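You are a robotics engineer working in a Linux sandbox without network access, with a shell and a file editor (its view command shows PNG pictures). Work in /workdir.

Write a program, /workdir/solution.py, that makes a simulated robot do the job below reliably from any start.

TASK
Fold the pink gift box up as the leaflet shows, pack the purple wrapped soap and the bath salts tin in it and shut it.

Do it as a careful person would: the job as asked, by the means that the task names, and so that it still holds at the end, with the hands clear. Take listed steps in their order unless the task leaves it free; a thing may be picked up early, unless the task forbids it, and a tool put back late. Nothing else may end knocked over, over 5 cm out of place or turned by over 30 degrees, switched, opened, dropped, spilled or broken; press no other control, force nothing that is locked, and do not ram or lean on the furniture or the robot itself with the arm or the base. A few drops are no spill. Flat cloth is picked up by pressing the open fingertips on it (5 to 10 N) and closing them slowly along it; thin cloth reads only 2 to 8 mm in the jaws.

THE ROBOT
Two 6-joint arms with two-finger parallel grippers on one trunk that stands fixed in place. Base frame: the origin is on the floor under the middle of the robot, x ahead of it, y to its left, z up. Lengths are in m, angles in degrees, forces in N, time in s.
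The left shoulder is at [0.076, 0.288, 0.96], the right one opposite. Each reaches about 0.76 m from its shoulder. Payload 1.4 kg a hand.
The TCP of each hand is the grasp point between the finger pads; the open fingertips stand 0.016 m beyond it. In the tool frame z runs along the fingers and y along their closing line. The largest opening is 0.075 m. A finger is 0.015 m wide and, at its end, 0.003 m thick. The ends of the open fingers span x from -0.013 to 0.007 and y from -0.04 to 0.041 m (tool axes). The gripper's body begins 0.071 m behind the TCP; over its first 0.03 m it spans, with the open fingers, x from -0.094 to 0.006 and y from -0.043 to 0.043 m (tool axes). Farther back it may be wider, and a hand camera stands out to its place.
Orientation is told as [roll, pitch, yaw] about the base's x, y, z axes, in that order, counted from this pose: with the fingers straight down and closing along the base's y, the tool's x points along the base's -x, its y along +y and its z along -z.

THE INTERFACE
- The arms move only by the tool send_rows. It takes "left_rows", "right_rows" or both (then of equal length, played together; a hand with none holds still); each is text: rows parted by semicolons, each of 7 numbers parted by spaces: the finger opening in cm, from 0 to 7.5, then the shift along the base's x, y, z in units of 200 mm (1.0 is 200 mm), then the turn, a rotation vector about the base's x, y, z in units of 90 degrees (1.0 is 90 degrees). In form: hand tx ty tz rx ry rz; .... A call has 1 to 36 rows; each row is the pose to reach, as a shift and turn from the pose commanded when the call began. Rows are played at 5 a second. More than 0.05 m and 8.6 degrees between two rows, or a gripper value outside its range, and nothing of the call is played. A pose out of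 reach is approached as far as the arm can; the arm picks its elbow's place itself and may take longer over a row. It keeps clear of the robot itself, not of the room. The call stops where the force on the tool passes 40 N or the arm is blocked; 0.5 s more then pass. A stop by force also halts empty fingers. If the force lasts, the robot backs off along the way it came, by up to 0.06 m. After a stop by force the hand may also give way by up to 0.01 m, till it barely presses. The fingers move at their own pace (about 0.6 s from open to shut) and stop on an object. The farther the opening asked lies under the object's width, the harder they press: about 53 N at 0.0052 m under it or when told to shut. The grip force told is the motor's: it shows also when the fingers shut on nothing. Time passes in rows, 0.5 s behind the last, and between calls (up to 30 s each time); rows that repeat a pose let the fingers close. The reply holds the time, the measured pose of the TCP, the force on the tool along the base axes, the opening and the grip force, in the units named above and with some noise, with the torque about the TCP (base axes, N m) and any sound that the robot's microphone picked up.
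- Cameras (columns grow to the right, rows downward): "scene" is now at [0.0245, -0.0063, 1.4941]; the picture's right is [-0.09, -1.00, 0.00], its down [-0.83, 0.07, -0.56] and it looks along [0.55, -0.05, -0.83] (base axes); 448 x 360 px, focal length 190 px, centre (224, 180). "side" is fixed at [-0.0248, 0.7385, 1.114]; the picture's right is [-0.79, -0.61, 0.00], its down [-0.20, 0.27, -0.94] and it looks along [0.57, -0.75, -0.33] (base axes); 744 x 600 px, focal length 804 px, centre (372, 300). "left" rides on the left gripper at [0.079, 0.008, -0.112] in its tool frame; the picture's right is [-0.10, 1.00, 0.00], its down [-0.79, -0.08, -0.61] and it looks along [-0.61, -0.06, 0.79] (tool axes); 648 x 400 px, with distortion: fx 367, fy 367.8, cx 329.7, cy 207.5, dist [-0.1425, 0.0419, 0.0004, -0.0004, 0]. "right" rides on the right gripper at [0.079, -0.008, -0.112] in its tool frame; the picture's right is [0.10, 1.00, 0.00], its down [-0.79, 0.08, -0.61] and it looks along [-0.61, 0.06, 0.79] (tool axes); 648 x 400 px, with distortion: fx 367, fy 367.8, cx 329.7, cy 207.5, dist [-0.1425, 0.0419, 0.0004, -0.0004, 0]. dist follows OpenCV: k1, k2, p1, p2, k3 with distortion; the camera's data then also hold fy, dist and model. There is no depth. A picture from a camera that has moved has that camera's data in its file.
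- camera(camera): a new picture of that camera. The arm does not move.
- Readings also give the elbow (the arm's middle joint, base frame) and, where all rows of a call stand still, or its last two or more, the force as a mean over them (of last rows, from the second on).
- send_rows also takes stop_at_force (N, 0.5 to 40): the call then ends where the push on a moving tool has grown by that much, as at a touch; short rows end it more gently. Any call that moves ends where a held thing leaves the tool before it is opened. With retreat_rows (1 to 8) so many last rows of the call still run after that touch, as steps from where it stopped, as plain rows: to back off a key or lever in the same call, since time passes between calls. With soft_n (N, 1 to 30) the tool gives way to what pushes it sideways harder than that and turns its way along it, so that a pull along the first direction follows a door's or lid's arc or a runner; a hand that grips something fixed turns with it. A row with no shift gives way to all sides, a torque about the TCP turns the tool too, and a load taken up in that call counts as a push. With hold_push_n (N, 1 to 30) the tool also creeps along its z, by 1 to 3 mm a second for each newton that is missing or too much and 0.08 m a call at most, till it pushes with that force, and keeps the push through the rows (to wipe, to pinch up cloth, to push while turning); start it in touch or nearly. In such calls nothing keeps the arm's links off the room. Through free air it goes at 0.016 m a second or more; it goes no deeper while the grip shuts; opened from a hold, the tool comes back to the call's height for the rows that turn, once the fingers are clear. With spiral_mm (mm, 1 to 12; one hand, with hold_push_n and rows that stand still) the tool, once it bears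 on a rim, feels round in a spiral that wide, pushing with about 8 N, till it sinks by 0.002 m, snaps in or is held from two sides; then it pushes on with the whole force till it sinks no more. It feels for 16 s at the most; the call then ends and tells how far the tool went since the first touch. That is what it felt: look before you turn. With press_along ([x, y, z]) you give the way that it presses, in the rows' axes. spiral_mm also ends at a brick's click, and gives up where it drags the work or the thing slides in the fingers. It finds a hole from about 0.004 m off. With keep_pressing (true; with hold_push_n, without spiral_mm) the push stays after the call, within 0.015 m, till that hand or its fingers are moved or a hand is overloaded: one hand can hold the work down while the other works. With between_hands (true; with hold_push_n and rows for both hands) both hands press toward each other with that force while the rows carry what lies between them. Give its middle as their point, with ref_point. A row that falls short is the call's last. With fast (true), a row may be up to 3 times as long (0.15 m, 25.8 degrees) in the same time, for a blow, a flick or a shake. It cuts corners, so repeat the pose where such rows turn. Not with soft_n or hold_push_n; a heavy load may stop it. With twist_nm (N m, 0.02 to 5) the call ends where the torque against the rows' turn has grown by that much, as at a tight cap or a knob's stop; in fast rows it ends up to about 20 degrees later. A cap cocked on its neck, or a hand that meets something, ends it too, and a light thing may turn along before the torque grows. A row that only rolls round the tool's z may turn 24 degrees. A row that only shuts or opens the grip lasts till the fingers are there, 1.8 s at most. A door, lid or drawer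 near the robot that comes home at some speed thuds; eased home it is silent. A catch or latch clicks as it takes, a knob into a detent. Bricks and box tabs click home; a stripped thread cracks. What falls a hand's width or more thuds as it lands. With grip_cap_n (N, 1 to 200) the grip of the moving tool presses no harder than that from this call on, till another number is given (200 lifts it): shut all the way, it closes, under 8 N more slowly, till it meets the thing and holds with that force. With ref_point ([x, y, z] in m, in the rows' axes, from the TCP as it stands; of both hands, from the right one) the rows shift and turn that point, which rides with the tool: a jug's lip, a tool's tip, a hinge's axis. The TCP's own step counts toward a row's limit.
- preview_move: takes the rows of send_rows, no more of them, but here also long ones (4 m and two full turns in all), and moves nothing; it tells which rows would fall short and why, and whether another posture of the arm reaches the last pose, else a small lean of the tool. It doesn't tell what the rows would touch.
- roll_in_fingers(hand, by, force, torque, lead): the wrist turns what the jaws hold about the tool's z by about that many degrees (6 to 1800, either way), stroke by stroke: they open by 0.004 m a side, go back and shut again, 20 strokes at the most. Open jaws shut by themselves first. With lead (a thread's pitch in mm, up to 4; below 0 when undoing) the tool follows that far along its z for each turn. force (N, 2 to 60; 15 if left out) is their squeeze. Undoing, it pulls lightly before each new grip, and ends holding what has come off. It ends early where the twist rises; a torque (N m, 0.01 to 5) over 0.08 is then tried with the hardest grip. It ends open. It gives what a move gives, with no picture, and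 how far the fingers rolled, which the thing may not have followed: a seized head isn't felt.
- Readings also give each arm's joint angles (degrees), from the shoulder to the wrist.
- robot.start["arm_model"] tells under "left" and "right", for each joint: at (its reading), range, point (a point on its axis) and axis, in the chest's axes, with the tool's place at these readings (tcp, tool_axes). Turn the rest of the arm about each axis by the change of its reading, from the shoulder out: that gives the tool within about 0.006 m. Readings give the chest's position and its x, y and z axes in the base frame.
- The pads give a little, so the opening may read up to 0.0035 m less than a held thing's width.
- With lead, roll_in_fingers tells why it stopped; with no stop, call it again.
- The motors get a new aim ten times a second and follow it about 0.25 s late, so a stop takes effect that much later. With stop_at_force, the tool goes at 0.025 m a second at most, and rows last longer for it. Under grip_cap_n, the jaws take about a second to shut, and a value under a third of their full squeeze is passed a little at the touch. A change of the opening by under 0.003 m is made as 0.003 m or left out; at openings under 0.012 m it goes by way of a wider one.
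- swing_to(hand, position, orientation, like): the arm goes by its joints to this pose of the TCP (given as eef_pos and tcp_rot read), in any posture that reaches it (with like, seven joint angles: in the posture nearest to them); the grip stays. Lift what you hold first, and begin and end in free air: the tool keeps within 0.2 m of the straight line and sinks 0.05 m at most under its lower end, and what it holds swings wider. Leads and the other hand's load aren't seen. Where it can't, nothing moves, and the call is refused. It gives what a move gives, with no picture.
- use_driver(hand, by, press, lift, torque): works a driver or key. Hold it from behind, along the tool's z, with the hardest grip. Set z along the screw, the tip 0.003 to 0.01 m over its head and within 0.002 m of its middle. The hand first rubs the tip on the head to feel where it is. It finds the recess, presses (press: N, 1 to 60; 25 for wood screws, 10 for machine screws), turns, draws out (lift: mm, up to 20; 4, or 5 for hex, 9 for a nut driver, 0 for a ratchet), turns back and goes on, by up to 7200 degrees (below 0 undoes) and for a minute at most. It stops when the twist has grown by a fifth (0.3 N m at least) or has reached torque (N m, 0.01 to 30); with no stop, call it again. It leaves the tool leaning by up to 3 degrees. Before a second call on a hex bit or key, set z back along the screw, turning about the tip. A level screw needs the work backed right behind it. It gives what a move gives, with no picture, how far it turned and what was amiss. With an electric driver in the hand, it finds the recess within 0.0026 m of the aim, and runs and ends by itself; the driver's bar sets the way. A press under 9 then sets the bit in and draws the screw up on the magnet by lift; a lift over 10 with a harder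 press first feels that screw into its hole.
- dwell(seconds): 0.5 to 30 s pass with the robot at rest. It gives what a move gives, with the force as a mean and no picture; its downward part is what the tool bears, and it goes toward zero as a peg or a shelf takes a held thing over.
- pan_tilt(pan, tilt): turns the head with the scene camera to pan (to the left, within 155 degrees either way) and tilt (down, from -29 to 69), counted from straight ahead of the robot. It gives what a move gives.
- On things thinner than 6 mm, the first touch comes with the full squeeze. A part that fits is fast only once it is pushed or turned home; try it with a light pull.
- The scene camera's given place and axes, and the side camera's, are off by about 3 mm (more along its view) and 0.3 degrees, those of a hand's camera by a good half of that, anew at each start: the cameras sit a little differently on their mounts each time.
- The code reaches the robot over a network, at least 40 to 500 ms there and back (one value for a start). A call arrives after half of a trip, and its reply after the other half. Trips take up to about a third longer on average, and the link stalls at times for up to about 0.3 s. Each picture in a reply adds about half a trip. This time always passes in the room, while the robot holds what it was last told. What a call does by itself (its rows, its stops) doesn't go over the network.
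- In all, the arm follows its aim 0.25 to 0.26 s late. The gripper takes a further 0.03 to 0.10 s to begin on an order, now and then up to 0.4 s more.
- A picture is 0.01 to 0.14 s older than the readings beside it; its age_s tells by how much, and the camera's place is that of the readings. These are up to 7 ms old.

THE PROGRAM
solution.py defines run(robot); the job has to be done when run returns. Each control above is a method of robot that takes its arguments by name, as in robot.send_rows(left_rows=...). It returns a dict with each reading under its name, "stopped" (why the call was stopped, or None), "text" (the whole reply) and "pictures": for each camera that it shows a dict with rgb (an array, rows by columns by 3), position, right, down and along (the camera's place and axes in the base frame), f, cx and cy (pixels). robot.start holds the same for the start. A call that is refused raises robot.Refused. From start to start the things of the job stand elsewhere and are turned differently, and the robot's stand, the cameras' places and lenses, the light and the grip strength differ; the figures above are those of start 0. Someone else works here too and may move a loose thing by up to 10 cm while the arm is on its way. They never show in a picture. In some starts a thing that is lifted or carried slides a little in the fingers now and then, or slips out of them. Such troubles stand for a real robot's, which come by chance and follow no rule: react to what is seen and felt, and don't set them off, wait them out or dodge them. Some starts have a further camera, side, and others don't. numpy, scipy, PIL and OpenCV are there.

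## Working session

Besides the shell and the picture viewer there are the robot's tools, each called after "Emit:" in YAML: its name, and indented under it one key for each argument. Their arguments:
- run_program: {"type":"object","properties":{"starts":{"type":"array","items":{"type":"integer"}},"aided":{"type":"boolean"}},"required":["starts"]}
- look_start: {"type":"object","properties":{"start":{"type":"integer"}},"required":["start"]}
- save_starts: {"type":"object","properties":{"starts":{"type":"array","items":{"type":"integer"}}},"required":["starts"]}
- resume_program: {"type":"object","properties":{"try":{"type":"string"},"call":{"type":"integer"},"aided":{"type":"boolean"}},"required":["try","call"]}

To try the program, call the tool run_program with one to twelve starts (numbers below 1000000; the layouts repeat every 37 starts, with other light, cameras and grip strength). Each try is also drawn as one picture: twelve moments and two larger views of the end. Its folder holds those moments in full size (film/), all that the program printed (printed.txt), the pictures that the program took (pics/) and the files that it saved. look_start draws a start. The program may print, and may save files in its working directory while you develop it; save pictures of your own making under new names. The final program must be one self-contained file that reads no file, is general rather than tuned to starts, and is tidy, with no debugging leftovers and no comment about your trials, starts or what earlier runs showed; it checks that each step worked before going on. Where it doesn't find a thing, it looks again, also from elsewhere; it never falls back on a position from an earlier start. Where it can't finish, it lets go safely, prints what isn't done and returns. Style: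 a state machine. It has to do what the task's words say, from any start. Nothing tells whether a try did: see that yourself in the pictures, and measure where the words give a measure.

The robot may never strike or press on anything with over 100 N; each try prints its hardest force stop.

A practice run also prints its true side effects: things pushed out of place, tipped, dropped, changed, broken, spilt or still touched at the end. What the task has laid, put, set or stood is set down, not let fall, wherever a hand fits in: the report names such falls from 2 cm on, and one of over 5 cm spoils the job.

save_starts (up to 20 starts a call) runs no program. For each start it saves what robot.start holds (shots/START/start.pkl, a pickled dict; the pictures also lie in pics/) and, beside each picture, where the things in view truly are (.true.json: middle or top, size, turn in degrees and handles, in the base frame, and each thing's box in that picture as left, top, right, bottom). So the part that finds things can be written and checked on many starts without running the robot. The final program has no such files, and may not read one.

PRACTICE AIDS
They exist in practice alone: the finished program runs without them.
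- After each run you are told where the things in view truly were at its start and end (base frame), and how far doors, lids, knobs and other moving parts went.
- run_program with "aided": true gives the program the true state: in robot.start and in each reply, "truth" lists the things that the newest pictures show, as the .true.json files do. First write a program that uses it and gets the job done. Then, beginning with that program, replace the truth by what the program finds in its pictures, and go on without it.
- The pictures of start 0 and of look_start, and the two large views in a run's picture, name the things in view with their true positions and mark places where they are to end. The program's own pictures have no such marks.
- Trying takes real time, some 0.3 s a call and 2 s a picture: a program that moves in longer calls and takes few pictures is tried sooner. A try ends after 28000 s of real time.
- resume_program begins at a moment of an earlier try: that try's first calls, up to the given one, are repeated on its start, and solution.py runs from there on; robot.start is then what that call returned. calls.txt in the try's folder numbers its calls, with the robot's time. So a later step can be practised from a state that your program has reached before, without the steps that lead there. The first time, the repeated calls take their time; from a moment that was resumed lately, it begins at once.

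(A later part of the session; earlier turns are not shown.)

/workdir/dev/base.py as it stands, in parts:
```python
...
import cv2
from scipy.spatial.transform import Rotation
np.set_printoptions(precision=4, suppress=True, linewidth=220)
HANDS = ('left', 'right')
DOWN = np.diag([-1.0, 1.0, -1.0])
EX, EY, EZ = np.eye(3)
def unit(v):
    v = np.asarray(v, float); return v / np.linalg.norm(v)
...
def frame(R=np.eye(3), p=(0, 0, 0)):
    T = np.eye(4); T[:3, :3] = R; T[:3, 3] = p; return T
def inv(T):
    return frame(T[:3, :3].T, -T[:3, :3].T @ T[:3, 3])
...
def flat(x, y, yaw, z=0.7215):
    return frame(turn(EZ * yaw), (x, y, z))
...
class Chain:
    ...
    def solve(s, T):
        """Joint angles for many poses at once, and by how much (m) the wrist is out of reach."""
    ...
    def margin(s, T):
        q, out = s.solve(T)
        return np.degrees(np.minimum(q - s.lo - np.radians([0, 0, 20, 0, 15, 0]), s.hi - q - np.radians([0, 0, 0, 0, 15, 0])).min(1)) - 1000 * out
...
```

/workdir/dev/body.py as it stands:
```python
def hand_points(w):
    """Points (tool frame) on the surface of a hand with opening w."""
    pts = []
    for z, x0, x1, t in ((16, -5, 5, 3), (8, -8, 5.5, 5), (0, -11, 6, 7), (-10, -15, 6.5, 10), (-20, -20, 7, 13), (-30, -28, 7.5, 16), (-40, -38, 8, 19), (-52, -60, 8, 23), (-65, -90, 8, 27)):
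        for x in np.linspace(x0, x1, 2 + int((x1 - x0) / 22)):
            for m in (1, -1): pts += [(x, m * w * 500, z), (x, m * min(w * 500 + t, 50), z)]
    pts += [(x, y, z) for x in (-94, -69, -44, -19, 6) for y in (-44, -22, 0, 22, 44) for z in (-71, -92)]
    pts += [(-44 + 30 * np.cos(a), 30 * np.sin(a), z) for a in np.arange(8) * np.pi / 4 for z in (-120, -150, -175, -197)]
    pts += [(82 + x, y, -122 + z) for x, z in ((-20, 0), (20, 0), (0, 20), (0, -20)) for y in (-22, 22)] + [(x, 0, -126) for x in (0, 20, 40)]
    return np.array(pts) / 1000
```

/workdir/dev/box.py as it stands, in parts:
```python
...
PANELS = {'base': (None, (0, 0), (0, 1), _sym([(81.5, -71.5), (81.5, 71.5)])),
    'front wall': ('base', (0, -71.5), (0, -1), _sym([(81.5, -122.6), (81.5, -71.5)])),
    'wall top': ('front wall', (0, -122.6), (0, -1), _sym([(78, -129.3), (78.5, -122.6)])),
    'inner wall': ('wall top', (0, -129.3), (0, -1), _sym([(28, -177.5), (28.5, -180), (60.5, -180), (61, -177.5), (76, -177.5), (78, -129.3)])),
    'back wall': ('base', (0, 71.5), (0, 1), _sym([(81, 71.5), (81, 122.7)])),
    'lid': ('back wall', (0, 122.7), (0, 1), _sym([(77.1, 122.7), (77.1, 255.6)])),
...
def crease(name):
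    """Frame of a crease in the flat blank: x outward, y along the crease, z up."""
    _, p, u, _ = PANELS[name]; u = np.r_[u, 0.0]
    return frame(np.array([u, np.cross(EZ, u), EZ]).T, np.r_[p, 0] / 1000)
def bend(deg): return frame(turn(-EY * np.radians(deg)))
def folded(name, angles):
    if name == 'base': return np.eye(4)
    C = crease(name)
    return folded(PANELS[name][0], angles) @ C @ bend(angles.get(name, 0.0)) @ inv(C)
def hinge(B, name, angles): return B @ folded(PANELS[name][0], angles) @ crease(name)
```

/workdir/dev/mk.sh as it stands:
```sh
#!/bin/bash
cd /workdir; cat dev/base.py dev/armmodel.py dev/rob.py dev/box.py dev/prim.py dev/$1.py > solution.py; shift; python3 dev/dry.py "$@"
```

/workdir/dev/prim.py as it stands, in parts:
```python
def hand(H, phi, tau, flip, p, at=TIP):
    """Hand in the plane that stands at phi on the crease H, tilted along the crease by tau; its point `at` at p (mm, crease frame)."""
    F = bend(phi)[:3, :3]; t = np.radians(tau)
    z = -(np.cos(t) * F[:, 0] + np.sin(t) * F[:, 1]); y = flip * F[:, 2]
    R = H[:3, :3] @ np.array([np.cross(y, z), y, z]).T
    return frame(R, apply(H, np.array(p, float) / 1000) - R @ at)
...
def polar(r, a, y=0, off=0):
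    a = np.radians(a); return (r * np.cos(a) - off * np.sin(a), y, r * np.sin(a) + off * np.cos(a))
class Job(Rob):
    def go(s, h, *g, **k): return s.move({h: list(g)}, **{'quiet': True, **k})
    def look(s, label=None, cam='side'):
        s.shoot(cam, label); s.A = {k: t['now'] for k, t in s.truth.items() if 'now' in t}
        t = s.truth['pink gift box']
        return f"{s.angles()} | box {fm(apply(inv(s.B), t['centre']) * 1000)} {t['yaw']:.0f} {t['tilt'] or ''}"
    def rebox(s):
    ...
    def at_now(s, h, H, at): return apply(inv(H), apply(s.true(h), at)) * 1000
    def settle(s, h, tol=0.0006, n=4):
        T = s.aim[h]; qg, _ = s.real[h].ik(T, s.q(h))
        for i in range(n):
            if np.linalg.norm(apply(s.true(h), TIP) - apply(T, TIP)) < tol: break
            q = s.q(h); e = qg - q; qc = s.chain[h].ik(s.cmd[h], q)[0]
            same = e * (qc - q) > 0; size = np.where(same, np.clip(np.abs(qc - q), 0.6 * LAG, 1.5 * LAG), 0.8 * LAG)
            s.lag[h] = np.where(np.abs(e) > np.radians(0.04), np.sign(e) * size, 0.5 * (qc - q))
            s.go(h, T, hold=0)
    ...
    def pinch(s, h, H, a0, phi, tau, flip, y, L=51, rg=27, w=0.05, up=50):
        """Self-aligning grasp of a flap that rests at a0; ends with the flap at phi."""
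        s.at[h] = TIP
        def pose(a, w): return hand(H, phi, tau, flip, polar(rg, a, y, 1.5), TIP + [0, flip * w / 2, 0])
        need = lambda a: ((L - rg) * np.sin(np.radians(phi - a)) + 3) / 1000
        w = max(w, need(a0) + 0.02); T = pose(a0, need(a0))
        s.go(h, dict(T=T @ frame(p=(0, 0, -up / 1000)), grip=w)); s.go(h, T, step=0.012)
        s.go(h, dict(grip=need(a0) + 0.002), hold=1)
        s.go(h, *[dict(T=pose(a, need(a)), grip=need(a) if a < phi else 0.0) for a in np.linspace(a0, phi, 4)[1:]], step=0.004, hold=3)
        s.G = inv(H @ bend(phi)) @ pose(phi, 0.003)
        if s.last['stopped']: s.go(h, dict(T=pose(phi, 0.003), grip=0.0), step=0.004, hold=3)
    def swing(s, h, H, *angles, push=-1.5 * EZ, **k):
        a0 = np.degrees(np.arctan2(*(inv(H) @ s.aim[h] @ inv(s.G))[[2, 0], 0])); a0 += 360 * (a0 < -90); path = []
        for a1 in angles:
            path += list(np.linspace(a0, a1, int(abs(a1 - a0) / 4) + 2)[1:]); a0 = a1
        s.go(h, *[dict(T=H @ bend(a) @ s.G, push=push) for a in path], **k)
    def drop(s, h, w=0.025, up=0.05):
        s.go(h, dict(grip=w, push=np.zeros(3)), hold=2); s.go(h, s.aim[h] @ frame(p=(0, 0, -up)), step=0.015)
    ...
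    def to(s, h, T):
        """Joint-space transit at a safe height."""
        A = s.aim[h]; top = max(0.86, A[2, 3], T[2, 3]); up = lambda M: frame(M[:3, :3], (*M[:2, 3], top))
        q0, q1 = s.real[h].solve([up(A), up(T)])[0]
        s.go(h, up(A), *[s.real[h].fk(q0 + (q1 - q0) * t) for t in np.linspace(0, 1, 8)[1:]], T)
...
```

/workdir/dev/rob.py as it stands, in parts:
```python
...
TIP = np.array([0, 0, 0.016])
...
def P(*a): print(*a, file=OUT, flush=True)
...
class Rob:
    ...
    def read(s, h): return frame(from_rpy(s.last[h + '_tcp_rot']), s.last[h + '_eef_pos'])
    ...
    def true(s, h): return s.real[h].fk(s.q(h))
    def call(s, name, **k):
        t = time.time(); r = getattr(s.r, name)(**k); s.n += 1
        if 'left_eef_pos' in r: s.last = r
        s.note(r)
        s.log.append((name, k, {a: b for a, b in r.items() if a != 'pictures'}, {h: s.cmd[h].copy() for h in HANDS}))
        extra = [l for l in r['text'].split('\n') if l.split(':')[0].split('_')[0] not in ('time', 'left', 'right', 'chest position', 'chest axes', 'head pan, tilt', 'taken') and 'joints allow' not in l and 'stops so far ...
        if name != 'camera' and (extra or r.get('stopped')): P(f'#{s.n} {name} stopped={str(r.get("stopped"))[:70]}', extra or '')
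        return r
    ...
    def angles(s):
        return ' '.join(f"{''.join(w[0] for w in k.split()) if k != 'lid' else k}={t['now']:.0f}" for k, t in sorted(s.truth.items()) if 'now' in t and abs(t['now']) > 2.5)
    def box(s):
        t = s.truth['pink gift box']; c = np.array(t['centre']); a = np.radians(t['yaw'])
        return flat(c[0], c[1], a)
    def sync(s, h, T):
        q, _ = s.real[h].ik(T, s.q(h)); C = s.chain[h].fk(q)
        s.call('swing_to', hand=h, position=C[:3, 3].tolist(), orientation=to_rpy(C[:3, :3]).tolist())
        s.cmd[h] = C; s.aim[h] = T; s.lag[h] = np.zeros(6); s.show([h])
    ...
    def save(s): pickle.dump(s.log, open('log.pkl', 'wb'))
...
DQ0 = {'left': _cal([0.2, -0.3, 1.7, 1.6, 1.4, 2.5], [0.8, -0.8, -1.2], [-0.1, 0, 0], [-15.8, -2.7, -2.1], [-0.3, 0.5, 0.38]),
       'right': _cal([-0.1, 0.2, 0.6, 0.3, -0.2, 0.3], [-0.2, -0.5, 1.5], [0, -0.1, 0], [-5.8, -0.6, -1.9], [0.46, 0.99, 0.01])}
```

```bash
cd /workdir; cat dev/e13.py; cat > dev/e19.py <<'E'
def pluck(s, h, H, L, y, flip, tau=0, top=40, cap=8, down=15, gap=5, W=74, under=8, da=5):
    d = W - L - gap
    at = s.at[h] = TIP + [0, flip * W / 2000, 0]
    def pose(a, w=None, z=0):
        e = L * np.exp(1j * np.radians(a)) - 1.5j * np.exp(1j * np.radians(a)) - (-d + 1.5j); w = abs(e) if w is None else w
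        return hand(H, 90 + np.degrees(np.angle(e)), tau, flip, (-d, y, 1.5 + z), TIP + [0, flip * w / 2000, 0]), w
    tips = lambda: [s.at_now(h, H, TIP + [0, m * flip * s.last[h + '_grip_width'] / 2, 0]).round(1) for m in (1, -1)]
    s.to(h, pose(0, W, 40)[0]); s.go(h, dict(T=pose(0, W, 8)[0], grip=W / 1000), hold=1); s.settle(h, n=2)
    s.at[h] = TIP + [0, flip * 0.012, 0]
    s.go(h, pose(0, W)[0], dict(push=-down * EZ), step=0.004); P('down', tips())
    T, w = pose(0)
    s.go(h, dict(T=T, grip=(w - under) / 1000), hold=5, grip_cap_n=cap); P('squeeze', tips(), s.last[h + '_grip_force'], s.look())
    s.at[h] = at
    s.go(h, *[dict(T=pose(a)[0], grip=(pose(a)[1] - under) / 1000) for a in np.arange(da, top + 1, da)], step=0.02, astep=8, hold=1)
    P('lift', tips(), s.last[h + '_grip_force'], s.look('lift'))
    s.go(h, dict(grip=0.075), dict(push=0 * EZ), hold=1, grip_cap_n=200); s.go(h, frame(p=EZ * 0.05) @ s.aim[h]); P('free', s.look())
def pick(s, h, H, L, y, top):
    best = []
    for flip in (1, -1):
        for tau in range(-20, 21, 10):
            m = s.real[h].margin([hand(H, 90 + a, tau, flip, (L - 37, y, 0)) for a in (0, top * 0.8)]).min(); best.append((min(m, 15) - abs(tau) / 4, m, flip, tau))
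    P('==', max(best)); return max(best)[2:]
def run(robot):
    b = Job(robot, DQ0); b.B = flat(0.4622, 0.098, np.radians(-13.6)); b.A = {}
    b.sync('left', frame(DOWN, (0.32, 0.15, 0.9)))
    for name, L, y, top, k in (('left side', 51.2, 0, 20, dict(cap=10, down=18)), ('left back ear', 58.3, 0, 40, {}), ('left front ear', 58.3, 0, 40, dict(cap=5, down=10))):
        H = b.H(name); flip, tau = pick(b, 'left', H, L, y, top)
        pluck(b, 'left', H, L, y, flip, tau, top, **k); b.rebox()
    b.save()
E
dev/mk.sh e19
```

```text
def run(robot):
    b = Job(robot, DQ0); B = b.B = flat(0.4622, 0.098, np.radians(-13.6))
    b.sync('left', tool(B, (-100, 60, 120), 0, (0, 15)))
    b.sync('right', frame(from_rpy([0, 0, 20]), (0.33, -0.15, 0.85)))
    b.look()
    b.hold('left', (-103, 30), 0, (0, 20), f=15)
    H = b.H('left front ear'); h = 'right'; flip = 1
    P('== lift'); b.lift(h, H, 58.3, 4, flip, top=55, pics=True)
    P('== under'); w = 0.04; at = b.at[h] = outer(flip, w)
    t = lambda r, a, phi: hand(H, phi, -20, flip, polar(r, a, 4, -1.5), at)
    b.go(h, hand(H, 55, -20, flip, (70, 4, 20), at), hand(H, 55, -20, flip, (60, 4, 6), at), hand(H, 55, -20, flip, (42, 4, 6), at), t(32, 30, 55), t(30, 50, 55), step=0.006)
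    P('under', b.at_now(h, H, at).round(1), b.look('under'))
    G = hand(H, 55, -20, flip, polar(30, 55, 4)); b.at[h] = TIP
    b.go(h, dict(T=G, grip=0.0), hold=4, step=0.005); P('grasp', b.last['right_grip_width'], b.last['right_grip_force'], b.look('grasp'))
    b.unhold('left'); b.go('left', tool(B, (-100, 180, 150), 0, (0, 15))); P('unheld', b.look())
    S = b.H('left side'); P('== side')
    for a in (20, 40, 60):
        b.go(h, *[dict(T=S @ bend(x) @ inv(S) @ G, push=-1.5 * EZ) for x in (a - 15, a - 10, a - 5, a)], step=0.005, astep=4, hold=1); P('side', a, b.look(f'side {a}'), b.last['right_force'], b.last['right_wrist_torque'])
    b.go(h, *[dict(T=S @ bend(x) @ inv(S) @ G, push=0 * EZ) for x in (50, 40, 30)], step=0.005, astep=4)
    b.go(h, dict(grip=0.03), hold=3); b.go(h, b.aim[h] @ frame(p=(0, 0, -0.06))); P('free', b.look('free'))
    b.save()
== (15.0, np.float64(36.178887220292665), 1, 0)
== (15.0, np.float64(44.48351240822497), -1, 0)
== (15.0, np.float64(40.32345589833927), 1, 0)
rows 173
```

Emit:
run_program:
  starts: [0]
  aided: true

```text
start 0: the program ran to its end; ended at 56 s after 41 calls; force stops 0; side effects: none; picture: runs/031_start0/film.png
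truly, at the start (base frame, m): pink gift box middle [0.462, 0.098, 0.721], turned -14.0 degrees; purple wrapped soap middle [0.556, -0.25, 0.734], turned -80.0 degrees; pink gift box inside top [0.463, 0.1, 0.723], turned -14.0 degrees; bath salts tin middle [0.47, -0.258, 0.734], turned -84.0 degrees; pink gift box left side middle [0.358, 0.124, 0.721], turned to -0.0 degrees (shut 90.0, open 0.0); pink gift box left front ear middle [0.335, 0.029, 0.721], turned to -0.0 degrees (shut 90.0, open 0.0); pink gift box front wall middle [0.439, 0.004, 0.721], turned to -0.0 degrees (shut 90.0, open 0.0); pink gift box left back ear middle [0.381, 0.218, 0.721], turned to 0.0 degrees (shut 90.0, open 0.0); pink gift box wall top middle [0.432, -0.024, 0.721], turned to -0.0 degrees (shut 90.0, open 0.0); pink gift box inner wall middle [0.426, -0.052, 0.721], turned to -0.0 degrees (shut 90.0, open 0.0); pink gift box back wall middle [0.485, 0.193, 0.721], turned to -0.0 degrees (shut 90.0, open 0.0); pink gift box right side middle [0.566, 0.073, 0.721], turned to -0.0 degrees (shut 90.0, open 0.0); pink gift box right front ear middle [0.543, -0.021, 0.721], turned to -0.0 degrees (shut 90.0, open 0.0); pink gift box left lid wing middle [0.414, 0.308, 0.721], turned to 0.0 degrees (shut 90.0, open 0.0); pink gift box lid middle [0.507, 0.282, 0.721], turned to 0.0 degrees (shut 90.0, open 0.0); pink gift box right back ear middle [0.589, 0.167, 0.721], turned to 0.0 degrees (shut 90.0, open 0.0)
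truly, at the end (base frame, m): pink gift box middle [0.462, 0.098, 0.722], turned -13.0 degrees; purple wrapped soap middle [0.556, -0.25, 0.734], turned -80.0 degrees; pink gift box inside top [0.462, 0.099, 0.723], turned -13.0 degrees; bath salts tin middle [0.47, -0.258, 0.734], turned -84.0 degrees; pink gift box left front ear middle [0.335, 0.028, 0.725], turned to 2.9 degrees (shut 90.0, open 0.0); pink gift box left side middle [0.357, 0.123, 0.723], turned to 3.6 degrees (shut 90.0, open 0.0); pink gift box front wall middle [0.439, 0.003, 0.722], turned to 0.2 degrees (shut 90.0, open 0.0); pink gift box wall top middle [0.432, -0.025, 0.722], turned to 0.0 degrees (shut 90.0, open 0.0); pink gift box inner wall middle [0.426, -0.053, 0.722], turned to 0.0 degrees (shut 90.0, open 0.0); pink gift box left back ear middle [0.38, 0.216, 0.73], turned to 13.3 degrees (shut 90.0, open 0.0); pink gift box back wall middle [0.484, 0.192, 0.722], turned to 0.0 degrees (shut 90.0, open 0.0); pink gift box right front ear middle [0.543, -0.022, 0.722], turned to 0.0 degrees (shut 90.0, open 0.0); pink gift box right side middle [0.566, 0.073, 0.722], turned to 0.0 degrees (shut 90.0, open 0.0); pink gift box left lid wing middle [0.413, 0.307, 0.722], turned to 0.2 degrees (shut 90.0, open 0.0); pink gift box right back ear middle [0.588, 0.167, 0.722], turned to 0.0 degrees (shut 90.0, open 0.0); pink gift box lid middle [0.505, 0.282, 0.722], turned to -0.0 degrees (shut 90.0, open 0.0)
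truly, parts that move: pink gift box left side turns from 90 (shut) to 0 (open) degrees: -0 at the start, -0 to 20.2 on the way, 3.6 at the end; pink gift box left front ear turns from 90 (shut) to 0 (open) degrees: -0 at the start, -0 to 2.9 on the way, 2.9 at the end; pink gift box front wall turns from 90 (shut) to 0 (open) degrees: -0 at the start, -0 to 0.2 on the way, 0.2 at the end; pink gift box left back ear turns from 90 (shut) to 0 (open) degrees: 0 at the start, 0 to 36.8 on the way, 13.3 at the end; pink gift box wall top turns from 90 (shut) to 0 (open) degrees: -0 at the start, -0 to -0 on the way, 0 at the end; pink gift box inner wall turns from 90 (shut) to 0 (open) degrees: -0 at the start, -0 to -0 on the way, 0 at the end; pink gift box back wall turns from 90 (shut) to 0 (open) degrees: -0 at the start, -0 to 0.4 on the way, 0 at the end; pink gift box right side turns from 90 (shut) to 0 (open) degrees: -0 at the start, -0 to -0 on the way, 0 at the end
```

```bash
cd /workdir; cat runs/031_start0/out.txt
```

```text
#1 |l -149,16,162 e 1,-1,-1 F 4,-2,1 w75 |  | 0,0,-1 -14 
== (15.0, np.float64(36.178887220292665), 1, 0)
down [array([-15.7,   0.9,  -0.9]), array([59.1,  1.3, -3.5])]
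squeeze [array([-15.3,  -1.2,  -1. ]), array([54.2, -0.7, -3. ])] 13.4  | box 0,0,-1 -14 
lift [array([-16.7,  -1. ,  -0.4]), array([50. , -0.5, 14.1])] 7.4 ls=20 | box 0,0,-1 -14 
free ls=4 | box 0,0,0 -14 
box [  0.4616   0.0984 -13.5137] ls=4
== (15.0, np.float64(44.626085079944296), -1, 0)
down [array([-10.1,  -0. ,  -1.9]), array([64.7,  0.1, -4.1])]
squeeze [array([-9.8,  0.4, -1.9]), array([59.8,  0.1, -4. ])] 5.0  | box 0,2,1 -14 1
lift [array([-3.9,  0.5, -1.1]), array([45.4,  1.7, 30.1])] 2.1 lbe=37 | box 0,1,1 -14 1
free lbe=13 ls=4 | box 0,1,0 -14 
box [  0.4618   0.0988 -13.6396] lbe=13 ls=4
== (15.0, np.float64(39.36169303480983), 1, 0)
down [array([-9.7,  0.1, -0.4]), array([65.1, -0.1, -3.4])]
squeeze [array([-8.5,  1.4, -0.7]), array([61.8,  1.4, -2.8])] 6.0 lbe=13 | box 0,-2,1 -13 1
lift [array([-7.5,  1.4,  1.3]), array([42.4,  0.4, 31.7])] 0.0 lbe=13 lfe=3 | box 1,-2,0 -13 1
free lbe=13 lfe=3 ls=4 | box 0,-1,0 -13 
box [  0.4616   0.0978 -13.403 ] lbe=13 lfe=3 ls=4
```

```bash
cd /workdir; cat > dev/plan.py <<'E'
TABLE = 0.72
def spin(axis, angles):
    """Rotation matrices about one axis for many angles."""
    K = np.cross(np.eye(3), axis); a = np.asarray(angles)[..., None, None]
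    return np.eye(3) + np.sin(a) * K + (1 - np.cos(a)) * (K @ K)
def place(T, P):
    return np.asarray(P) @ np.swapaxes(T[..., :3, :3], -1, -2) + T[..., None, :3, 3]
def all_links(c, q):
    T = np.eye(4); out = []
    for p, a, d in zip(c.point, c.axis, (q - c.q0).T):
        M = np.tile(np.eye(4), (len(d), 1, 1)); M[:, :3, :3] = spin(a, d); M[:, :3, 3] = p - M[:, :3, :3] @ p
        T = T @ M; out.append(T)
    return out
def arm_cloud(c, q, w):
    L = all_links(c, q); H = hand_points(w)
    wrist = c.point[5] + c.axis[5] * ((c.point[4] - c.point[5]) @ c.axis[5]); out = unit(c.axis[4] * ((c.point[4] - wrist) @ c.axis[4]))
    fore = [c.point[2] + (c.point[3] - c.point[2]) * t for t in (0, 0.2, 0.4, 0.6, 0.8, 1)]
    P = np.concatenate([place(L[5] @ c.tool, H), place(L[3], [wrist + out * 0.035, wrist + out * 0.06]), place(L[2], fore)], 1)
    return P, np.r_[np.zeros(len(H)), 0.033, 0.033, [0.038] * 5, 0.045], np.r_[H[:, 2] > -0.045, np.zeros(8, bool)]
def slab(T, lo, hi):
    lo, hi = np.array(lo, float), np.array(hi, float)
    return inv(T @ frame(p=(lo + hi) / 2)), (hi - lo) / 2
def slab_gap(block, P):
    d = np.abs(P @ block[0][:3, :3].T + block[0][:3, 3]) - block[1]
    return np.linalg.norm(np.maximum(d, 0), axis=-1) + np.minimum(d.max(-1), 0)
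def family(name):
    return {name}.union(*[family(k) for k, v in PANELS.items() if v[0] == name])
def panel_slabs(B, A, skip=()):
    return [slab(B @ folded(k, A), np.r_[np.min(v[3], 0), -1.5] / 1000, np.r_[np.max(v[3], 0), 1.5] / 1000) for k, v in PANELS.items() if k not in skip]
TRUNK = slab(np.eye(4), (-0.2, -0.15, 0.3), (0.125, 0.15, 1.5))
class Planner(Job):
    def furniture(s): return [s.table] + s.things
    def quality(s, h, T, w, panels=(), fingers=False, other=None):
        """Per pose: 1 and more is comfortable, below 0 is impossible."""
        c = s.real[h]; T = np.asarray(T); q = c.solve(T)[0]; score = np.minimum(c.margin(T) / 10, (np.radians(160) - q[:, 2]) / 0.2); ok = np.flatnonzero(score > -0.2)
        if not len(ok): return score
        P, r, tip = arm_cloud(c, q[ok], w); room = [(slab_gap(TRUNK, P) - r - 0.005).min(1) / 0.025]
        room += [(np.linalg.norm(P[:, :-6, :2] - c.point[0, :2], axis=-1) - r[:-6] - 0.1).min(1) / 0.03]
        room += [(slab_gap(b, P) - r - 0.004).min(1) / 0.02 for b in s.things]
        if not fingers: P, r = P[:, ~tip], r[~tip]
        room += [(slab_gap(s.table, P) - r - 0.003).min(1) / 0.012] + [(slab_gap(b, P) - r - 0.008).min(1) / 0.01 for b in panels]
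        score[ok] = np.minimum(score[ok], np.min(room, 0))
        if other is not None: score[ok] = np.minimum(score[ok], s.apart(h, q[ok], w, other))
        return score
    def cloud(s, h, T=None, w=None):
        P, r, _ = arm_cloud(s.real[h], s.real[h].solve([s.aim[h] if T is None else T])[0], s.grip[h] if w is None else w)
        return cKDTree(P[0, :-8]), P[0, -8:], r[-8:]
    def apart(s, h, q, w, other):
        P, r, _ = arm_cloud(s.real[h], q, w); tree, C, R = other
        d = np.minimum(tree.query(P, distance_upper_bound=0.15)[0], (np.linalg.norm(P[:, :, None] - C, axis=-1) - R).min(-1)) - r
        return (d.min(1) - 0.014) / 0.02
    def rank(s, options, w, panels=()):
        """options: dicts with h, poses, cost. Best first."""
        for h in HANDS:
            mine = [o for o in options if o['h'] == h]
            if not mine: continue
            q = s.quality(h, np.concatenate([o['poses'] for o in mine]), w, panels)
            for o, v in zip(mine, np.split(q, np.cumsum([len(o['poses']) for o in mine])[:-1])):
                turns = np.abs(np.diff(s.real[h].solve(o['poses'])[0], axis=0)).max(initial=0) if v.min() > 0 else 0
                o['room'] = v.min() if turns < 2.0 else -1; o['score'] = min(o['room'], 1) + 0.05 * min(o['room'], 3) - o.get('cost', 0)
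        return sorted(options, key=lambda o: -o['score'])
    def pair(s, holds, works, w):
        best = (-9, None, None)
        for a in [o for o in holds if o['room'] > 0][:40]:
            mine = [o for o in works if o['h'] != a['h'] and o['room'] > 0][:12]
            if not mine or a['score'] + mine[0]['score'] <= best[0]: continue
            other = s.cloud(a['h'], a['poses'][-1], 0.003)
            for b in mine:
                if a['score'] + b['score'] <= best[0]: break
                room = s.apart(b['h'], s.real[b['h']].solve(b['poses'])[0], w, other).min()
                score = a['score'] + b['score'] + 2 * min(room - 1, 0)
                if room > 0 and score > best[0]: best = (score, a, b)
        return best
    def transit(s, h, T, w=None):
        """Through free air to T."""
        c = s.real[h]; w = s.grip[h] if w is None else w; wide = max(w, s.grip[h]); panels = panel_slabs(s.B, s.A); other = s.cloud(OTHER[h])
        q0, q1 = c.solve([s.aim[h], T])[0]; rng = np.random.default_rng(0)
        poses = lambda q: all_links(c, q)[-1] @ c.tool
        line = lambda *qs: np.concatenate([np.linspace(a, b, int(np.abs(b - a) @ [8, 8, 8, 4, 4, 3]) + 3)[1:] for a, b in zip(qs, qs[1:])])
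        rate = lambda q: s.quality(h, poses(q), wide, panels, True, other)
        need = min(1, rate(np.array([q0, q1])).min() - 0.05); best = (-9, None)
        raised = lambda M, z: c.solve([frame(p=EZ * z) @ M])[0][0]
        routes = [()] + [(raised(s.aim[h], a), raised(T, b)) for a, b in ((0.04, 0.04), (0.08, 0.08), (0.02, 0.1), (0.1, 0.02), (0.14, 0.14))]
        home = c.solve([HOME[h]])[0][0]
        for i in range(150):
            t = np.sort(rng.uniform(0, 1, 2)); pull = rng.uniform(0, 0.8) * np.array([1, 1, 1, 1, 1, 0])
            routes.append(tuple(q + (home - q) * pull + rng.normal(0, 0.15, 6) + [0, -0.15, -0.1, 0, 0, 0] for q in q0 + t[:, None] * (q1 - q0)))
        for via in routes:
            path = line(q0, *via, q1); room = rate(path).min()
            if room > best[0]: best = (room, path)
            if room >= need: break
        if best[0] < min(need, 0.3): P('== POOR TRANSIT', h, round(best[0], 2), round(need, 2))
        s.go(h, *[dict(T=M, grip=w) for M in poses(best[1])], step=0.04, astep=7.5)
    def park(s, h):
        if np.abs(s.aim[h] - HOME[h]).max() > 0.01: s.transit(h, HOME[h])
OTHER = dict(zip(HANDS, HANDS[::-1]))
HOME = {h: frame(DOWN, (0.30, 0.42 * m, 0.95)) for h, m in zip(HANDS, (1, -1))}
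E
sed -i 's/^from scipy.spatial.transform import Rotation/from scipy.spatial import cKDTree\nfrom scipy.spatial.transform import Rotation/' dev/base.py
cat > dev/mk.sh <<'E'
#!/bin/bash
cd /workdir; cat dev/base.py dev/armmodel.py dev/rob.py dev/box.py dev/body.py dev/prim.py dev/plan.py dev/ops.py dev/$1.py > solution.py; shift; python3 dev/dry.py "$@"
E
python3 - <<'E'
import json,glob
seen={}
for f in glob.glob('/workdir/shots/0/pics/*.true.json'):
    d=json.load(open(f))
    for t in (d if isinstance(d,list) else d['things']): seen[t['name']]=t
for k,t in seen.items():
    if 'now' not in t or k.endswith('left side'): print(t)
E
```

```text
{'name': 'pink gift box', 'centre': [0.462, 0.098, 0.721], 'size': [0.163, 0.143, 0.003], 'yaw': -14.0, 'tilt': 0, 'foot_top_z': [0.72, 0.723], 'box': [270, 97, 432, 245]}
{'name': 'purple wrapped soap', 'centre': [0.556, -0.25, 0.734], 'size': [0.084, 0.052, 0.02], 'yaw': -80.0, 'tilt': 0, 'foot_top_z': [0.724, 0.744], 'box': [34, 247, 115, 297]}
{'name': 'pink gift box inside', 'top': [0.463, 0.1, 0.723], 'size': [0.136, 0.106], 'yaw': -14.0}
{'name': 'bath salts tin', 'centre': [0.47, -0.258, 0.734], 'size': [0.056, 0.056, 0.021], 'yaw': -84.0, 'tilt': 0, 'foot_top_z': [0.724, 0.745], 'box': [3, 197, 61, 245]}
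{'name': 'pink gift box left side', 'centre': [0.358, 0.124, 0.721], 'moves': 'turns', 'axis': [0.23, 0.97, 0.0], 'pivot': [0.383, 0.118, 0.721], 'now': -0.0, 'shut_open': [90.0, 0.0], 'box': [286, 42, 447, 121]}
```

View /workdir/start0/pics/000_side.png

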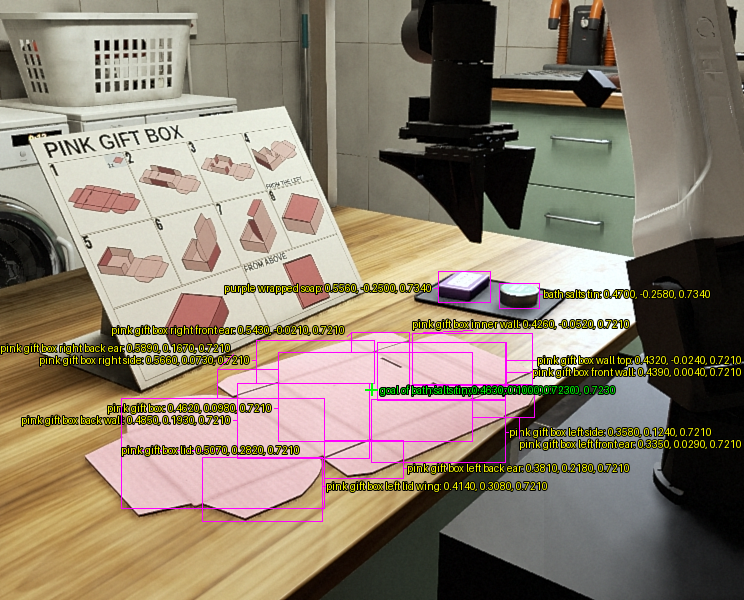

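```bash
cd /workdir; cat > dev/ops.py <<'E'
SIDES = ('left side', 'right side')
def back_off(T, d): return T @ frame(p=(0, 0, -d / 1000))
def product(**k):
    return [dict(zip(k, v)) for v in itertools.product(*k.values())]
import itertools
def pluck_pose(H, L, d, y, flip, tau, a, w=None, z=0):
    e = (L - 1.5j) * np.exp(1j * np.radians(a)) + d - 1.5j; w = abs(e) if w is None else w
    return hand(H, 90 + np.degrees(np.angle(e)), tau, flip, (-d, y, 1.5 + z), TIP + [0, flip * w / 2000, 0]), w
class Ops(Planner):
    def setup(s, edge, leaflet, tray):
        s.table = slab(np.eye(4), (edge, -1, 0.66), (1.2, 1, TABLE))
        s.things = [slab(np.eye(4), (leaflet, -0.15, TABLE), (leaflet + 0.2, 0.25, 0.98)), slab(flat(*tray, TABLE), (-0.095, -0.07, 0), (0.095, 0.07, 0.025))]
    def Hs(s, name, B=None, **a): return hinge(s.B if B is None else B, name, {**s.A, **a})
    def others(s, name, B=None): return panel_slabs(s.B if B is None else B, s.A, family(name))
    def plucks(s, name, L, ys, B=None, tops=(55, 45, 35)):
        H = s.Hs(name, B); d = min(18, 69 - L); opts = product(h=HANDS, flip=(1, -1), tau=(-30, -15, 0, 15, 30), y=ys, top=tops)
        for o in opts:
            p = lambda a, z=0: pluck_pose(H, L, d, o['y'], o['flip'], o['tau'], a, z=z)[0]
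            o.update(poses=[p(0, 40), p(0), p(o['top'] / 2), p(o['top'])], cost=abs(o['tau']) / 100 + (max(tops) - o['top']) / 30 + abs(o['y']) / 500, H=H, L=L, d=d)
        return s.rank(opts, 0.07, s.others(name, B))
    def pluck(s, o, cap=11, down=18, under=8):
        h, flip, W = o['h'], o['flip'], o['L'] + o['d'] + 5
        pose = lambda a, w=None, z=0: pluck_pose(o['H'], o['L'], o['d'], o['y'], flip, o['tau'], a, w, z)
        tips = lambda: [s.at_now(h, o['H'], TIP + [0, m * flip * s.last[h + '_grip_width'] / 2, 0]).round(1) for m in (1, -1)]
        s.transit(h, pose(0, W, 40)[0], W / 1000); s.go(h, pose(0, W, 8)[0], hold=1); s.settle(h, n=2)
        s.at[h] = TIP + [0, flip * 0.012, 0]
        s.go(h, pose(0, W)[0], dict(push=-down * EZ), step=0.004); P('down', *tips())
        T, w = pose(0)
        s.go(h, dict(T=T, grip=(w - under) / 1000), hold=5, grip_cap_n=cap); P('squeeze', *tips(), s.last[h + '_grip_force'])
        s.at[h] = TIP + [0, flip * w / 2000, 0]
        s.go(h, *[dict(T=pose(a)[0], grip=(pose(a)[1] - under) / 1000) for a in np.arange(5, o['top'] + 1, 5)], step=0.02, astep=8, hold=2)
        P('lift', *tips(), s.last[h + '_grip_force'], s.look('lift'))
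        T, w = pose(o['top'] * 0.6, W)
        s.go(h, dict(T=T, grip=W / 1000), dict(push=0 * EZ), hold=1, grip_cap_n=200); s.go(h, frame(p=EZ * 0.05) @ s.aim[h]); P('free', s.look())
    def swings(s, name, L, ys, top, B=None, taus=range(-40, 41, 10)):
        H = s.Hs(name, B); a0 = s.A.get(name, 0); opts = product(h=HANDS, flip=(1, -1), tau=taus, y=ys, more=(0,) if a0 > 50 else (25, 40))
        for o in opts:
            phi = max(a0 + o['more'], 50); p = lambda a, at=None: hand(H, a, o['tau'], o['flip'], polar(L - 24, a if at is None else at, o['y']))
            o.update(poses=[back_off(p(phi, a0), 45), p(phi, a0), *map(p, np.linspace(phi, max(top, phi), 5))], cost=abs(o['tau']) / 150 + abs(o['y']) / 500 + (phi - a0) / 150, H=H, L=L, phi=phi, a0=a0)
        return s.rank(opts, 0.03, s.others(name, B))
    def take(s, o):
        h, H, a0, phi, flip, L = (o[k] for k in ('h', 'H', 'a0', 'phi', 'flip', 'L')); rg = L - 24; s.at[h] = TIP
        pose = lambda a, w: hand(H, phi, o['tau'], flip, polar(rg, a, o['y'], 1.5), TIP + [0, flip * w / 2, 0])
        need = lambda a: (24 * np.sin(np.radians(phi - a)) + 3) / 1000
        T = pose(a0, need(a0)); s.transit(h, back_off(T, 50), need(a0) + 0.028); s.go(h, T, step=0.012)
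        s.go(h, dict(grip=need(a0) + 0.002), hold=1)
        s.go(h, *[dict(T=pose(a, need(a)), grip=need(a) if a < phi else 0.0) for a in np.linspace(a0, phi, 4)[1:]], step=0.004, hold=3)
        s.G = inv(H @ bend(phi)) @ pose(phi, 0.003)
        if s.last['stopped']: s.go(h, dict(T=pose(phi, 0.003), grip=0.0), step=0.004, hold=3)
    def holds(s, names=SIDES, B=None):
        opts = product(name=names, h=HANDS, flip=(1, -1), tau=(-40, -20, 0, 20, 40), y=(-40, -15, 15, 40))
        for o in opts:
            a = s.A[o['name']]; T = hand(s.Hs(o['name'], B), a, o['tau'], o['flip'], polar(30, a, o['y']))
            o.update(poses=[back_off(T, 45), T], cost=abs(o['tau']) / 200)
        return s.rank(opts, 0.03, s.others('lid flap', B)[:7])
    def grab(s, o, w=0.03):
        h = o['h']; s.at[h] = TIP; s.transit(h, o['poses'][0], w); s.go(h, o['poses'][1], step=0.012, hold=1); s.settle(h, 0.001, 1); s.go(h, dict(grip=0.0), hold=3)
    def rolls(s, name, r, y, top, B=None):
        """Grasps from along the crease."""
        H = s.Hs(name, B); a0 = s.A.get(name, 0); up = np.sign(H[2, 1]); opts = product(h=HANDS, flip=(1, -1), tau=(60, 75, 90, 100))
        for o in opts:
            p = lambda a: hand(H, a, up * o['tau'], o['flip'], polar(r, a, up * y))
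            o.update(poses=[back_off(p(a0), 40), *map(p, np.linspace(a0, top, 6))], cost=abs(o['tau'] - 85) / 100, H=H, G=inv(H @ bend(a0)) @ p(a0))
        return s.rank(opts, 0.02, s.others(name, B))
def brief(o): return {k: (round(float(v), 2) if isinstance(v, float) else v) for k, v in o.items() if k not in ('poses', 'H', 'G', 'L', 'd', 'cost')} if o else None
E
cat > dev/t10.py <<'E'
import os,sys; os.chdir('/tmp/dry')
for f in 'base armmodel rob box body prim plan ops'.split(): exec(open(f'/workdir/dev/{f}.py').read())
class R: start=pickle.load(open('/workdir/shots/0/start.pkl','rb'))
b=Ops(R); b.setup(0.2,0.75,(0.6,-0.6,0))
t=time.time()
for x,y in ((0.32,0.05),(0.40,0.05),(0.40,0.15),(0.47,0.05)):
  for yaw in (-45,-30,-15,0,15,30,45):
    B=flat(x,y,np.radians(yaw)); row=[]
    b.A={}
    for n in SIDES: o=b.plucks(n,51.2,(-40,0,40),B)[0]; row.append(f"{o['h'][0]}{o['top']} {o['room']:4.1f}")
    for n in SIDES: b.A={n:27}; o=b.swings(n,51.2,(-40,0,40),150,B)[0]; row.append(f"{o['h'][0]} {o['room']:4.1f}")
    b.A={n:88 for n in SIDES}
    for m in ('left','right'):
        for e in ('front','back'):
            sc,a,w=b.pair(b.holds([OTHER[m]+' side'],B),b.rolls(f'{m} {e} ear',38,3,145,B),0.02); row.append(f"{w['h'][0] if w else '-'} {sc:4.1f}")
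    print(x,y,f'{yaw:4d}',' | '.join(row))
print(time.time()-t)
E
python3 dev/t10.py
```

```text
0.32 0.05  -45 l55  1.1 | l55  2.0 | l -1.5 | r  0.4 | - -9.0 | l  1.8 | - -9.0 | - -9.0
0.32 0.05  -30 l55  1.2 | l55  1.7 | l -0.8 | r -0.1 | - -9.0 | l  1.8 | - -9.0 | - -9.0
0.32 0.05  -15 l55  0.8 | l55  1.4 | l -1.0 | r -0.2 | - -9.0 | l  1.5 | r  2.0 | - -9.0
0.32 0.05    0 l55  0.4 | l55  1.0 | l -0.6 | l  0.2 | - -9.0 | - -9.0 | r  1.3 | - -9.0
0.32 0.05   15 r55 -0.0 | l55  1.0 | r -0.5 | l  0.2 | - -9.0 | - -9.0 | r  0.3 | l  1.5
0.32 0.05   30 r55  0.9 | l55  1.2 | l -1.4 | l  0.5 | r -0.6 | - -9.0 | - -9.0 | l  1.9
0.32 0.05   45 l55  1.0 | l55  1.7 | l -0.3 | l  0.5 | r  0.4 | - -9.0 | - -9.0 | - -9.0
0.4 0.05  -45 r55  1.2 | r55  2.5 | r -0.0 | r  0.4 | - -9.0 | l  1.9 | - -9.0 | - -9.0
0.4 0.05  -30 l45  1.2 | r55  2.0 | r -1.4 | r  0.2 | - -9.0 | l  1.9 | r  1.4 | - -9.0
0.4 0.05  -15 l55  1.1 | l55  1.4 | l -1.3 | r -0.1 | - -9.0 | l  1.9 | r  2.1 | l -0.0
0.4 0.05    0 l55  1.1 | l55  1.8 | l -0.4 | l -1.4 | - -9.0 | l  0.4 | r  1.9 | l  1.8
0.4 0.05   15 l55  1.1 | l55  2.2 | l -0.5 | l -0.1 | r  1.3 | - -9.0 | - -9.0 | l  2.0
0.4 0.05   30 l55  1.0 | l55  2.0 | l -1.2 | l  0.4 | r  1.9 | - -9.0 | - -9.0 | l  2.1
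0.4 0.05   45 l55  1.6 | l55  2.7 | l  0.3 | l  0.5 | r  1.8 | - -9.0 | - -9.0 | l  1.1
0.4 0.15  -45 l55  1.0 | l55  2.7 | l -0.6 | r  0.2 | - -9.0 | l  1.8 | - -9.0 | - -9.0
0.4 0.15  -30 l55  1.1 | l55  2.7 | l -1.3 | r -0.1 | - -9.0 | l  1.9 | - -9.0 | - -9.0
0.4 0.15  -15 l55  1.1 | l55  2.6 | l -1.1 | r -0.5 | - -9.0 | l  1.9 | - -9.0 | l  0.3
0.4 0.15    0 l55  1.1 | l55  2.7 | l -0.7 | l -1.5 | - -9.0 | l  1.9 | l -1.4 | l  0.9
0.4 0.15   15 l55  1.1 | l55  2.8 | l -0.1 | l -0.2 | - -9.0 | - -9.0 | - -9.0 | l  1.8
0.4 0.15   30 l55  1.1 | l55  3.1 | l -0.2 | l  0.4 | r  1.9 | - -9.0 | - -9.0 | l  2.1
0.4 0.15   45 l55  1.5 | l55  3.3 | l -0.2 | l  0.5 | r  1.9 | - -9.0 | - -9.0 | l  2.1
0.47 0.05  -45 r55  1.9 | r55  2.9 | r  0.2 | r  0.2 | - -9.0 | l  1.9 | - -9.0 | - -9.0
0.47 0.05  -30 r55  1.3 | r55  2.3 | r -0.6 | r -0.1 | - -9.0 | l  1.9 | r  1.5 | - -9.0
0.47 0.05  -15 r55  1.0 | r55  2.1 | r -0.5 | r -1.9 | - -9.0 | l  1.9 | - -9.0 | - -9.0
0.47 0.05    0 l55  0.9 | l55  1.0 | l -2.1 | l -7.1 | - -9.0 | l  1.2 | - -9.0 | - -9.0
0.47 0.05   15 l55  1.2 | l55  1.3 | l -0.3 | l -1.7 | r  1.8 | - -9.0 | - -9.0 | l  2.0
0.47 0.05   30 l55  1.5 | l55  1.4 | l -0.2 | l -0.1 | r  1.9 | - -9.0 | - -9.0 | l  2.1
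0.47 0.05   45 l55  1.8 | l55  1.7 | l  0.4 | l  0.2 | r  1.9 | - -9.0 | - -9.0 | l  1.4
31.569671392440796
```

```bash
cd /workdir; python3 - <<'E'
import re
s=open('dev/ops.py').read()
a=s.index("    def swings("); b=s.index("    def take(")
s=s[:a]+'''    def swings(s, name, L, ys, top, B=None, taus=range(-45, 46, 15), grip=20):
        H = s.Hs(name, B); a0 = s.A.get(name, 0); opts = product(h=HANDS, flip=(1, -1), tau=taus, y=ys, more=(10, 30) if a0 > 50 else (30, 40), last=(118, 126, 134))
        for o in opts:
            phi = min(max(a0 + o['more'], 50), o['last']); p = lambda a, at=None: hand(H, a, o['tau'], o['flip'], polar(L - grip, a if at is None else at, o['y']))
            o.update(poses=[back_off(p(phi, a0), 45), p(phi, a0), *map(p, np.linspace(phi, o['last'], 3)), p(o['last'], top)], cost=abs(o['tau']) / 150 + abs(o['y']) / 500 + (phi - a0) / 150 + (134 - o['last']) / 60, H=H, L=L, phi=phi, a0=a0, rg=L - grip)
        return s.rank(opts, 0.025, s.others(name, B))
    def overfold(s, o, top, rest, wait):
        h, H, flip, last = o['h'], o['H'], o['flip'], o['last']; r = o['rg'] - 16
        s.swing(h, H, last); P('last', s.look('last'))
        pose = lambda a, w: hand(H, last, o['tau'], flip, polar(o['rg'], a, o['y'], -1.5), TIP + [0, -flip * w / 2, 0])
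        need = lambda a: (9 + (o['L'] - o['rg']) * np.sin(np.radians(a - last))) / 1000
        s.go(h, *[dict(T=pose(a, need(a + 5)), grip=need(a + 5), push=-4 * EZ) for a in np.linspace(last, top, 8)], step=0.004); P('top', s.look('top'))
        s.call('dwell', seconds=wait); P('top', s.look())
        s.go(h, *[dict(T=pose(a, need(top)), push=0 * EZ) for a in np.linspace(top, last, 4)], *[hand(H, a, o['tau'], flip, polar(o['rg'], a, o['y'])) for a in np.linspace(last, rest, 5)[1:]], step=0.006)
        s.drop(h, 0.03); P('rest', s.look('rest'))
'''+s[b:]
s=s.replace("rg = L - 24; s.at[h] = TIP","rg = o['rg']; s.at[h] = TIP").replace("need = lambda a: (24 * np.sin","need = lambda a: ((L - rg) * np.sin")
s=s.replace('''tau=(60, 75, 90, 100))
        for o in opts:''','''tau=(60, 75, 90, 100), top=(top, 100) if a0 < 30 else (top,))
        for o in opts:''').replace("np.linspace(a0, top, 6))], cost=abs(o['tau'] - 85) / 100","np.linspace(a0, o['top'], 6))], cost=abs(o['tau'] - 85) / 100 + (top - o['top']) / 100")
open('dev/ops.py','w').write(s)
s=open('dev/t10.py').read()
s=s.replace('''for n in SIDES: o=b.plucks(n,51.2,(-40,0,40),B)[0]; row.append(f"{o['h'][0]}{o['top']} {o['room']:4.1f}")''','').replace('''f"{o['h'][0]} {o['room']:4.1f}"''','''f"{o['h'][0]}{o['last']} {o['room']:4.1f}"''')
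s=s.replace('''            sc,a,w=b.pair(b.holds([OTHER[m]+' side'],B),b.rolls(f'{m} {e} ear',38,3,145,B),0.02); row.append(f"{w['h'][0] if w else '-'} {sc:4.1f}")''','''            hs=b.holds([OTHER[m]+' side'],B); t=''
            for a0 in (0,50):
                b.A[f'{m} {e} ear']=a0; sc,a,w=b.pair(hs,b.rolls(f'{m} {e} ear',38,3,145,B),0.02); t+=f"{w['h'][0]+str(w['top']) if w else '-   '} {sc:4.1f} "
            b.A[f'{m} {e} ear']=0; row.append(t)''').replace("t=time.time()","").replace("print(time.time()-t)","").replace("((0.32,0.05),(0.40,0.05),(0.40,0.15),(0.47,0.05))","((0.34,0.0),(0.40,0.05),(0.47,0.0))")
open('dev/t10.py','w').write(s)
E
python3 dev/t10.py
```

```text
0.34 0.0  -45 l118  1.0 | r134  1.5 | -    -9.0 -    -9.0  | l145  1.7 l145  1.7  | r100  1.6 -    -9.0  | r100  0.0 r145  0.8 
0.34 0.0  -30 l118  0.9 | r118  1.0 | -    -9.0 r145  1.0  | l100  1.5 l145  1.4  | r100  1.6 r145  1.6  | -    -9.0 -    -9.0 
0.34 0.0  -15 l134 -0.5 | r134  0.9 | -    -9.0 r145  1.0  | l100  1.3 l145  1.1  | r145  2.0 r145  1.9  | l145  0.7 l145  0.6 
0.34 0.0    0 l134 -1.3 | r134  0.9 | r100  0.0 r145  0.8  | l100  0.0 l145  0.8  | r145  1.7 r145  1.7  | l145  1.7 l145  1.7 
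0.34 0.0   15 r134 -0.5 | l134  0.9 | r100  1.3 r145  1.1  | -    -9.0 l145  1.0  | r145  0.7 r145  0.6  | l145  2.0 l145  1.9 
0.34 0.0   30 r118  0.9 | l118  1.0 | r100  1.5 r145  1.4  | -    -9.0 l145  1.0  | -    -9.0 -    -9.0  | l100  1.6 l145  1.6 
0.34 0.0   45 r118  1.0 | l134  1.5 | r145  1.7 r145  1.7  | -    -9.0 -    -9.0  | l100  0.0 l145  0.8  | l100  1.6 -    -9.0 
0.4 0.05  -45 l118  0.8 | r134  1.5 | -    -9.0 l145 -0.9  | l145  1.9 l145  1.9  | r100  1.6 -    -9.0  | -    -9.0 -    -9.0 
0.4 0.05  -30 l118  1.0 | r134  1.1 | -    -9.0 r145 -0.4  | l145  1.9 l145  1.9  | r100  1.6 r145  1.4  | -    -9.0 -    -9.0 
0.4 0.05  -15 l126  0.4 | r134  0.9 | -    -9.0 r145  1.7  | l145  1.9 l145  1.9  | r145  2.1 r145  2.0  | l100  0.7 l145  0.8 
0.4 0.05    0 l134  0.1 | l118 -0.9 | -    -9.0 r145  1.8  | l100  0.9 l145  1.9  | r145  1.9 r145  1.8  | l145  1.8 l145  1.6 
0.4 0.05   15 r118  0.9 | l134  1.5 | r145  1.3 r145  1.8  | -    -9.0 l145  1.9  | r100  1.2 -    -9.0  | l145  2.0 l145  2.0 
0.4 0.05   30 r118  0.8 | l134  1.5 | r145  1.9 r145  1.9  | -    -9.0 -    -9.0  | -    -9.0 l145 -0.8  | l145  2.1 l145  2.0 
0.4 0.05   45 l126  0.8 | l134  1.7 | r145  1.8 r145  1.8  | -    -9.0 -    -9.0  | -    -9.0 -    -9.0  | l100  1.6 l145  1.1 
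0.47 0.0  -45 r134  0.7 | r134  2.1 | -    -9.0 -    -9.0  | l145  1.9 l145  1.9  | r100  1.4 -    -9.0  | -    -9.0 -    -9.0 
0.47 0.0  -30 r126 -0.1 | r134  1.4 | -    -9.0 -    -9.0  | l145  1.9 l145  1.9  | r145  2.1 r145  1.9  | -    -9.0 -    -9.0 
0.47 0.0  -15 l118  1.1 | r118 -0.7 | -    -9.0 -    -9.0  | l145  1.9 l145  1.9  | r100  1.5 -    -9.0  | -    -9.0 -    -9.0 
0.47 0.0    0 l126  1.3 | l134 -6.8 | r100  0.7 r145  1.9  | l100  0.7 l145  1.9  | r100  1.4 -    -9.0  | l100  1.4 -    -9.0 
0.47 0.0   15 r118  1.1 | l118 -0.7 | r145  1.9 r145  1.9  | -    -9.0 -    -9.0  | -    -9.0 -    -9.0  | l100  1.5 l145  0.8 
0.47 0.0   30 l126 -0.1 | l134  1.4 | r145  1.9 r145  1.9  | -    -9.0 -    -9.0  | -    -9.0 -    -9.0  | l145  2.1 l145  1.9 
0.47 0.0   45 l134  0.8 | l134  2.1 | r145  1.9 r145  1.9  | -    -9.0 -    -9.0  | -    -9.0 -    -9.0  | l100  1.4 -    -9.0 
```

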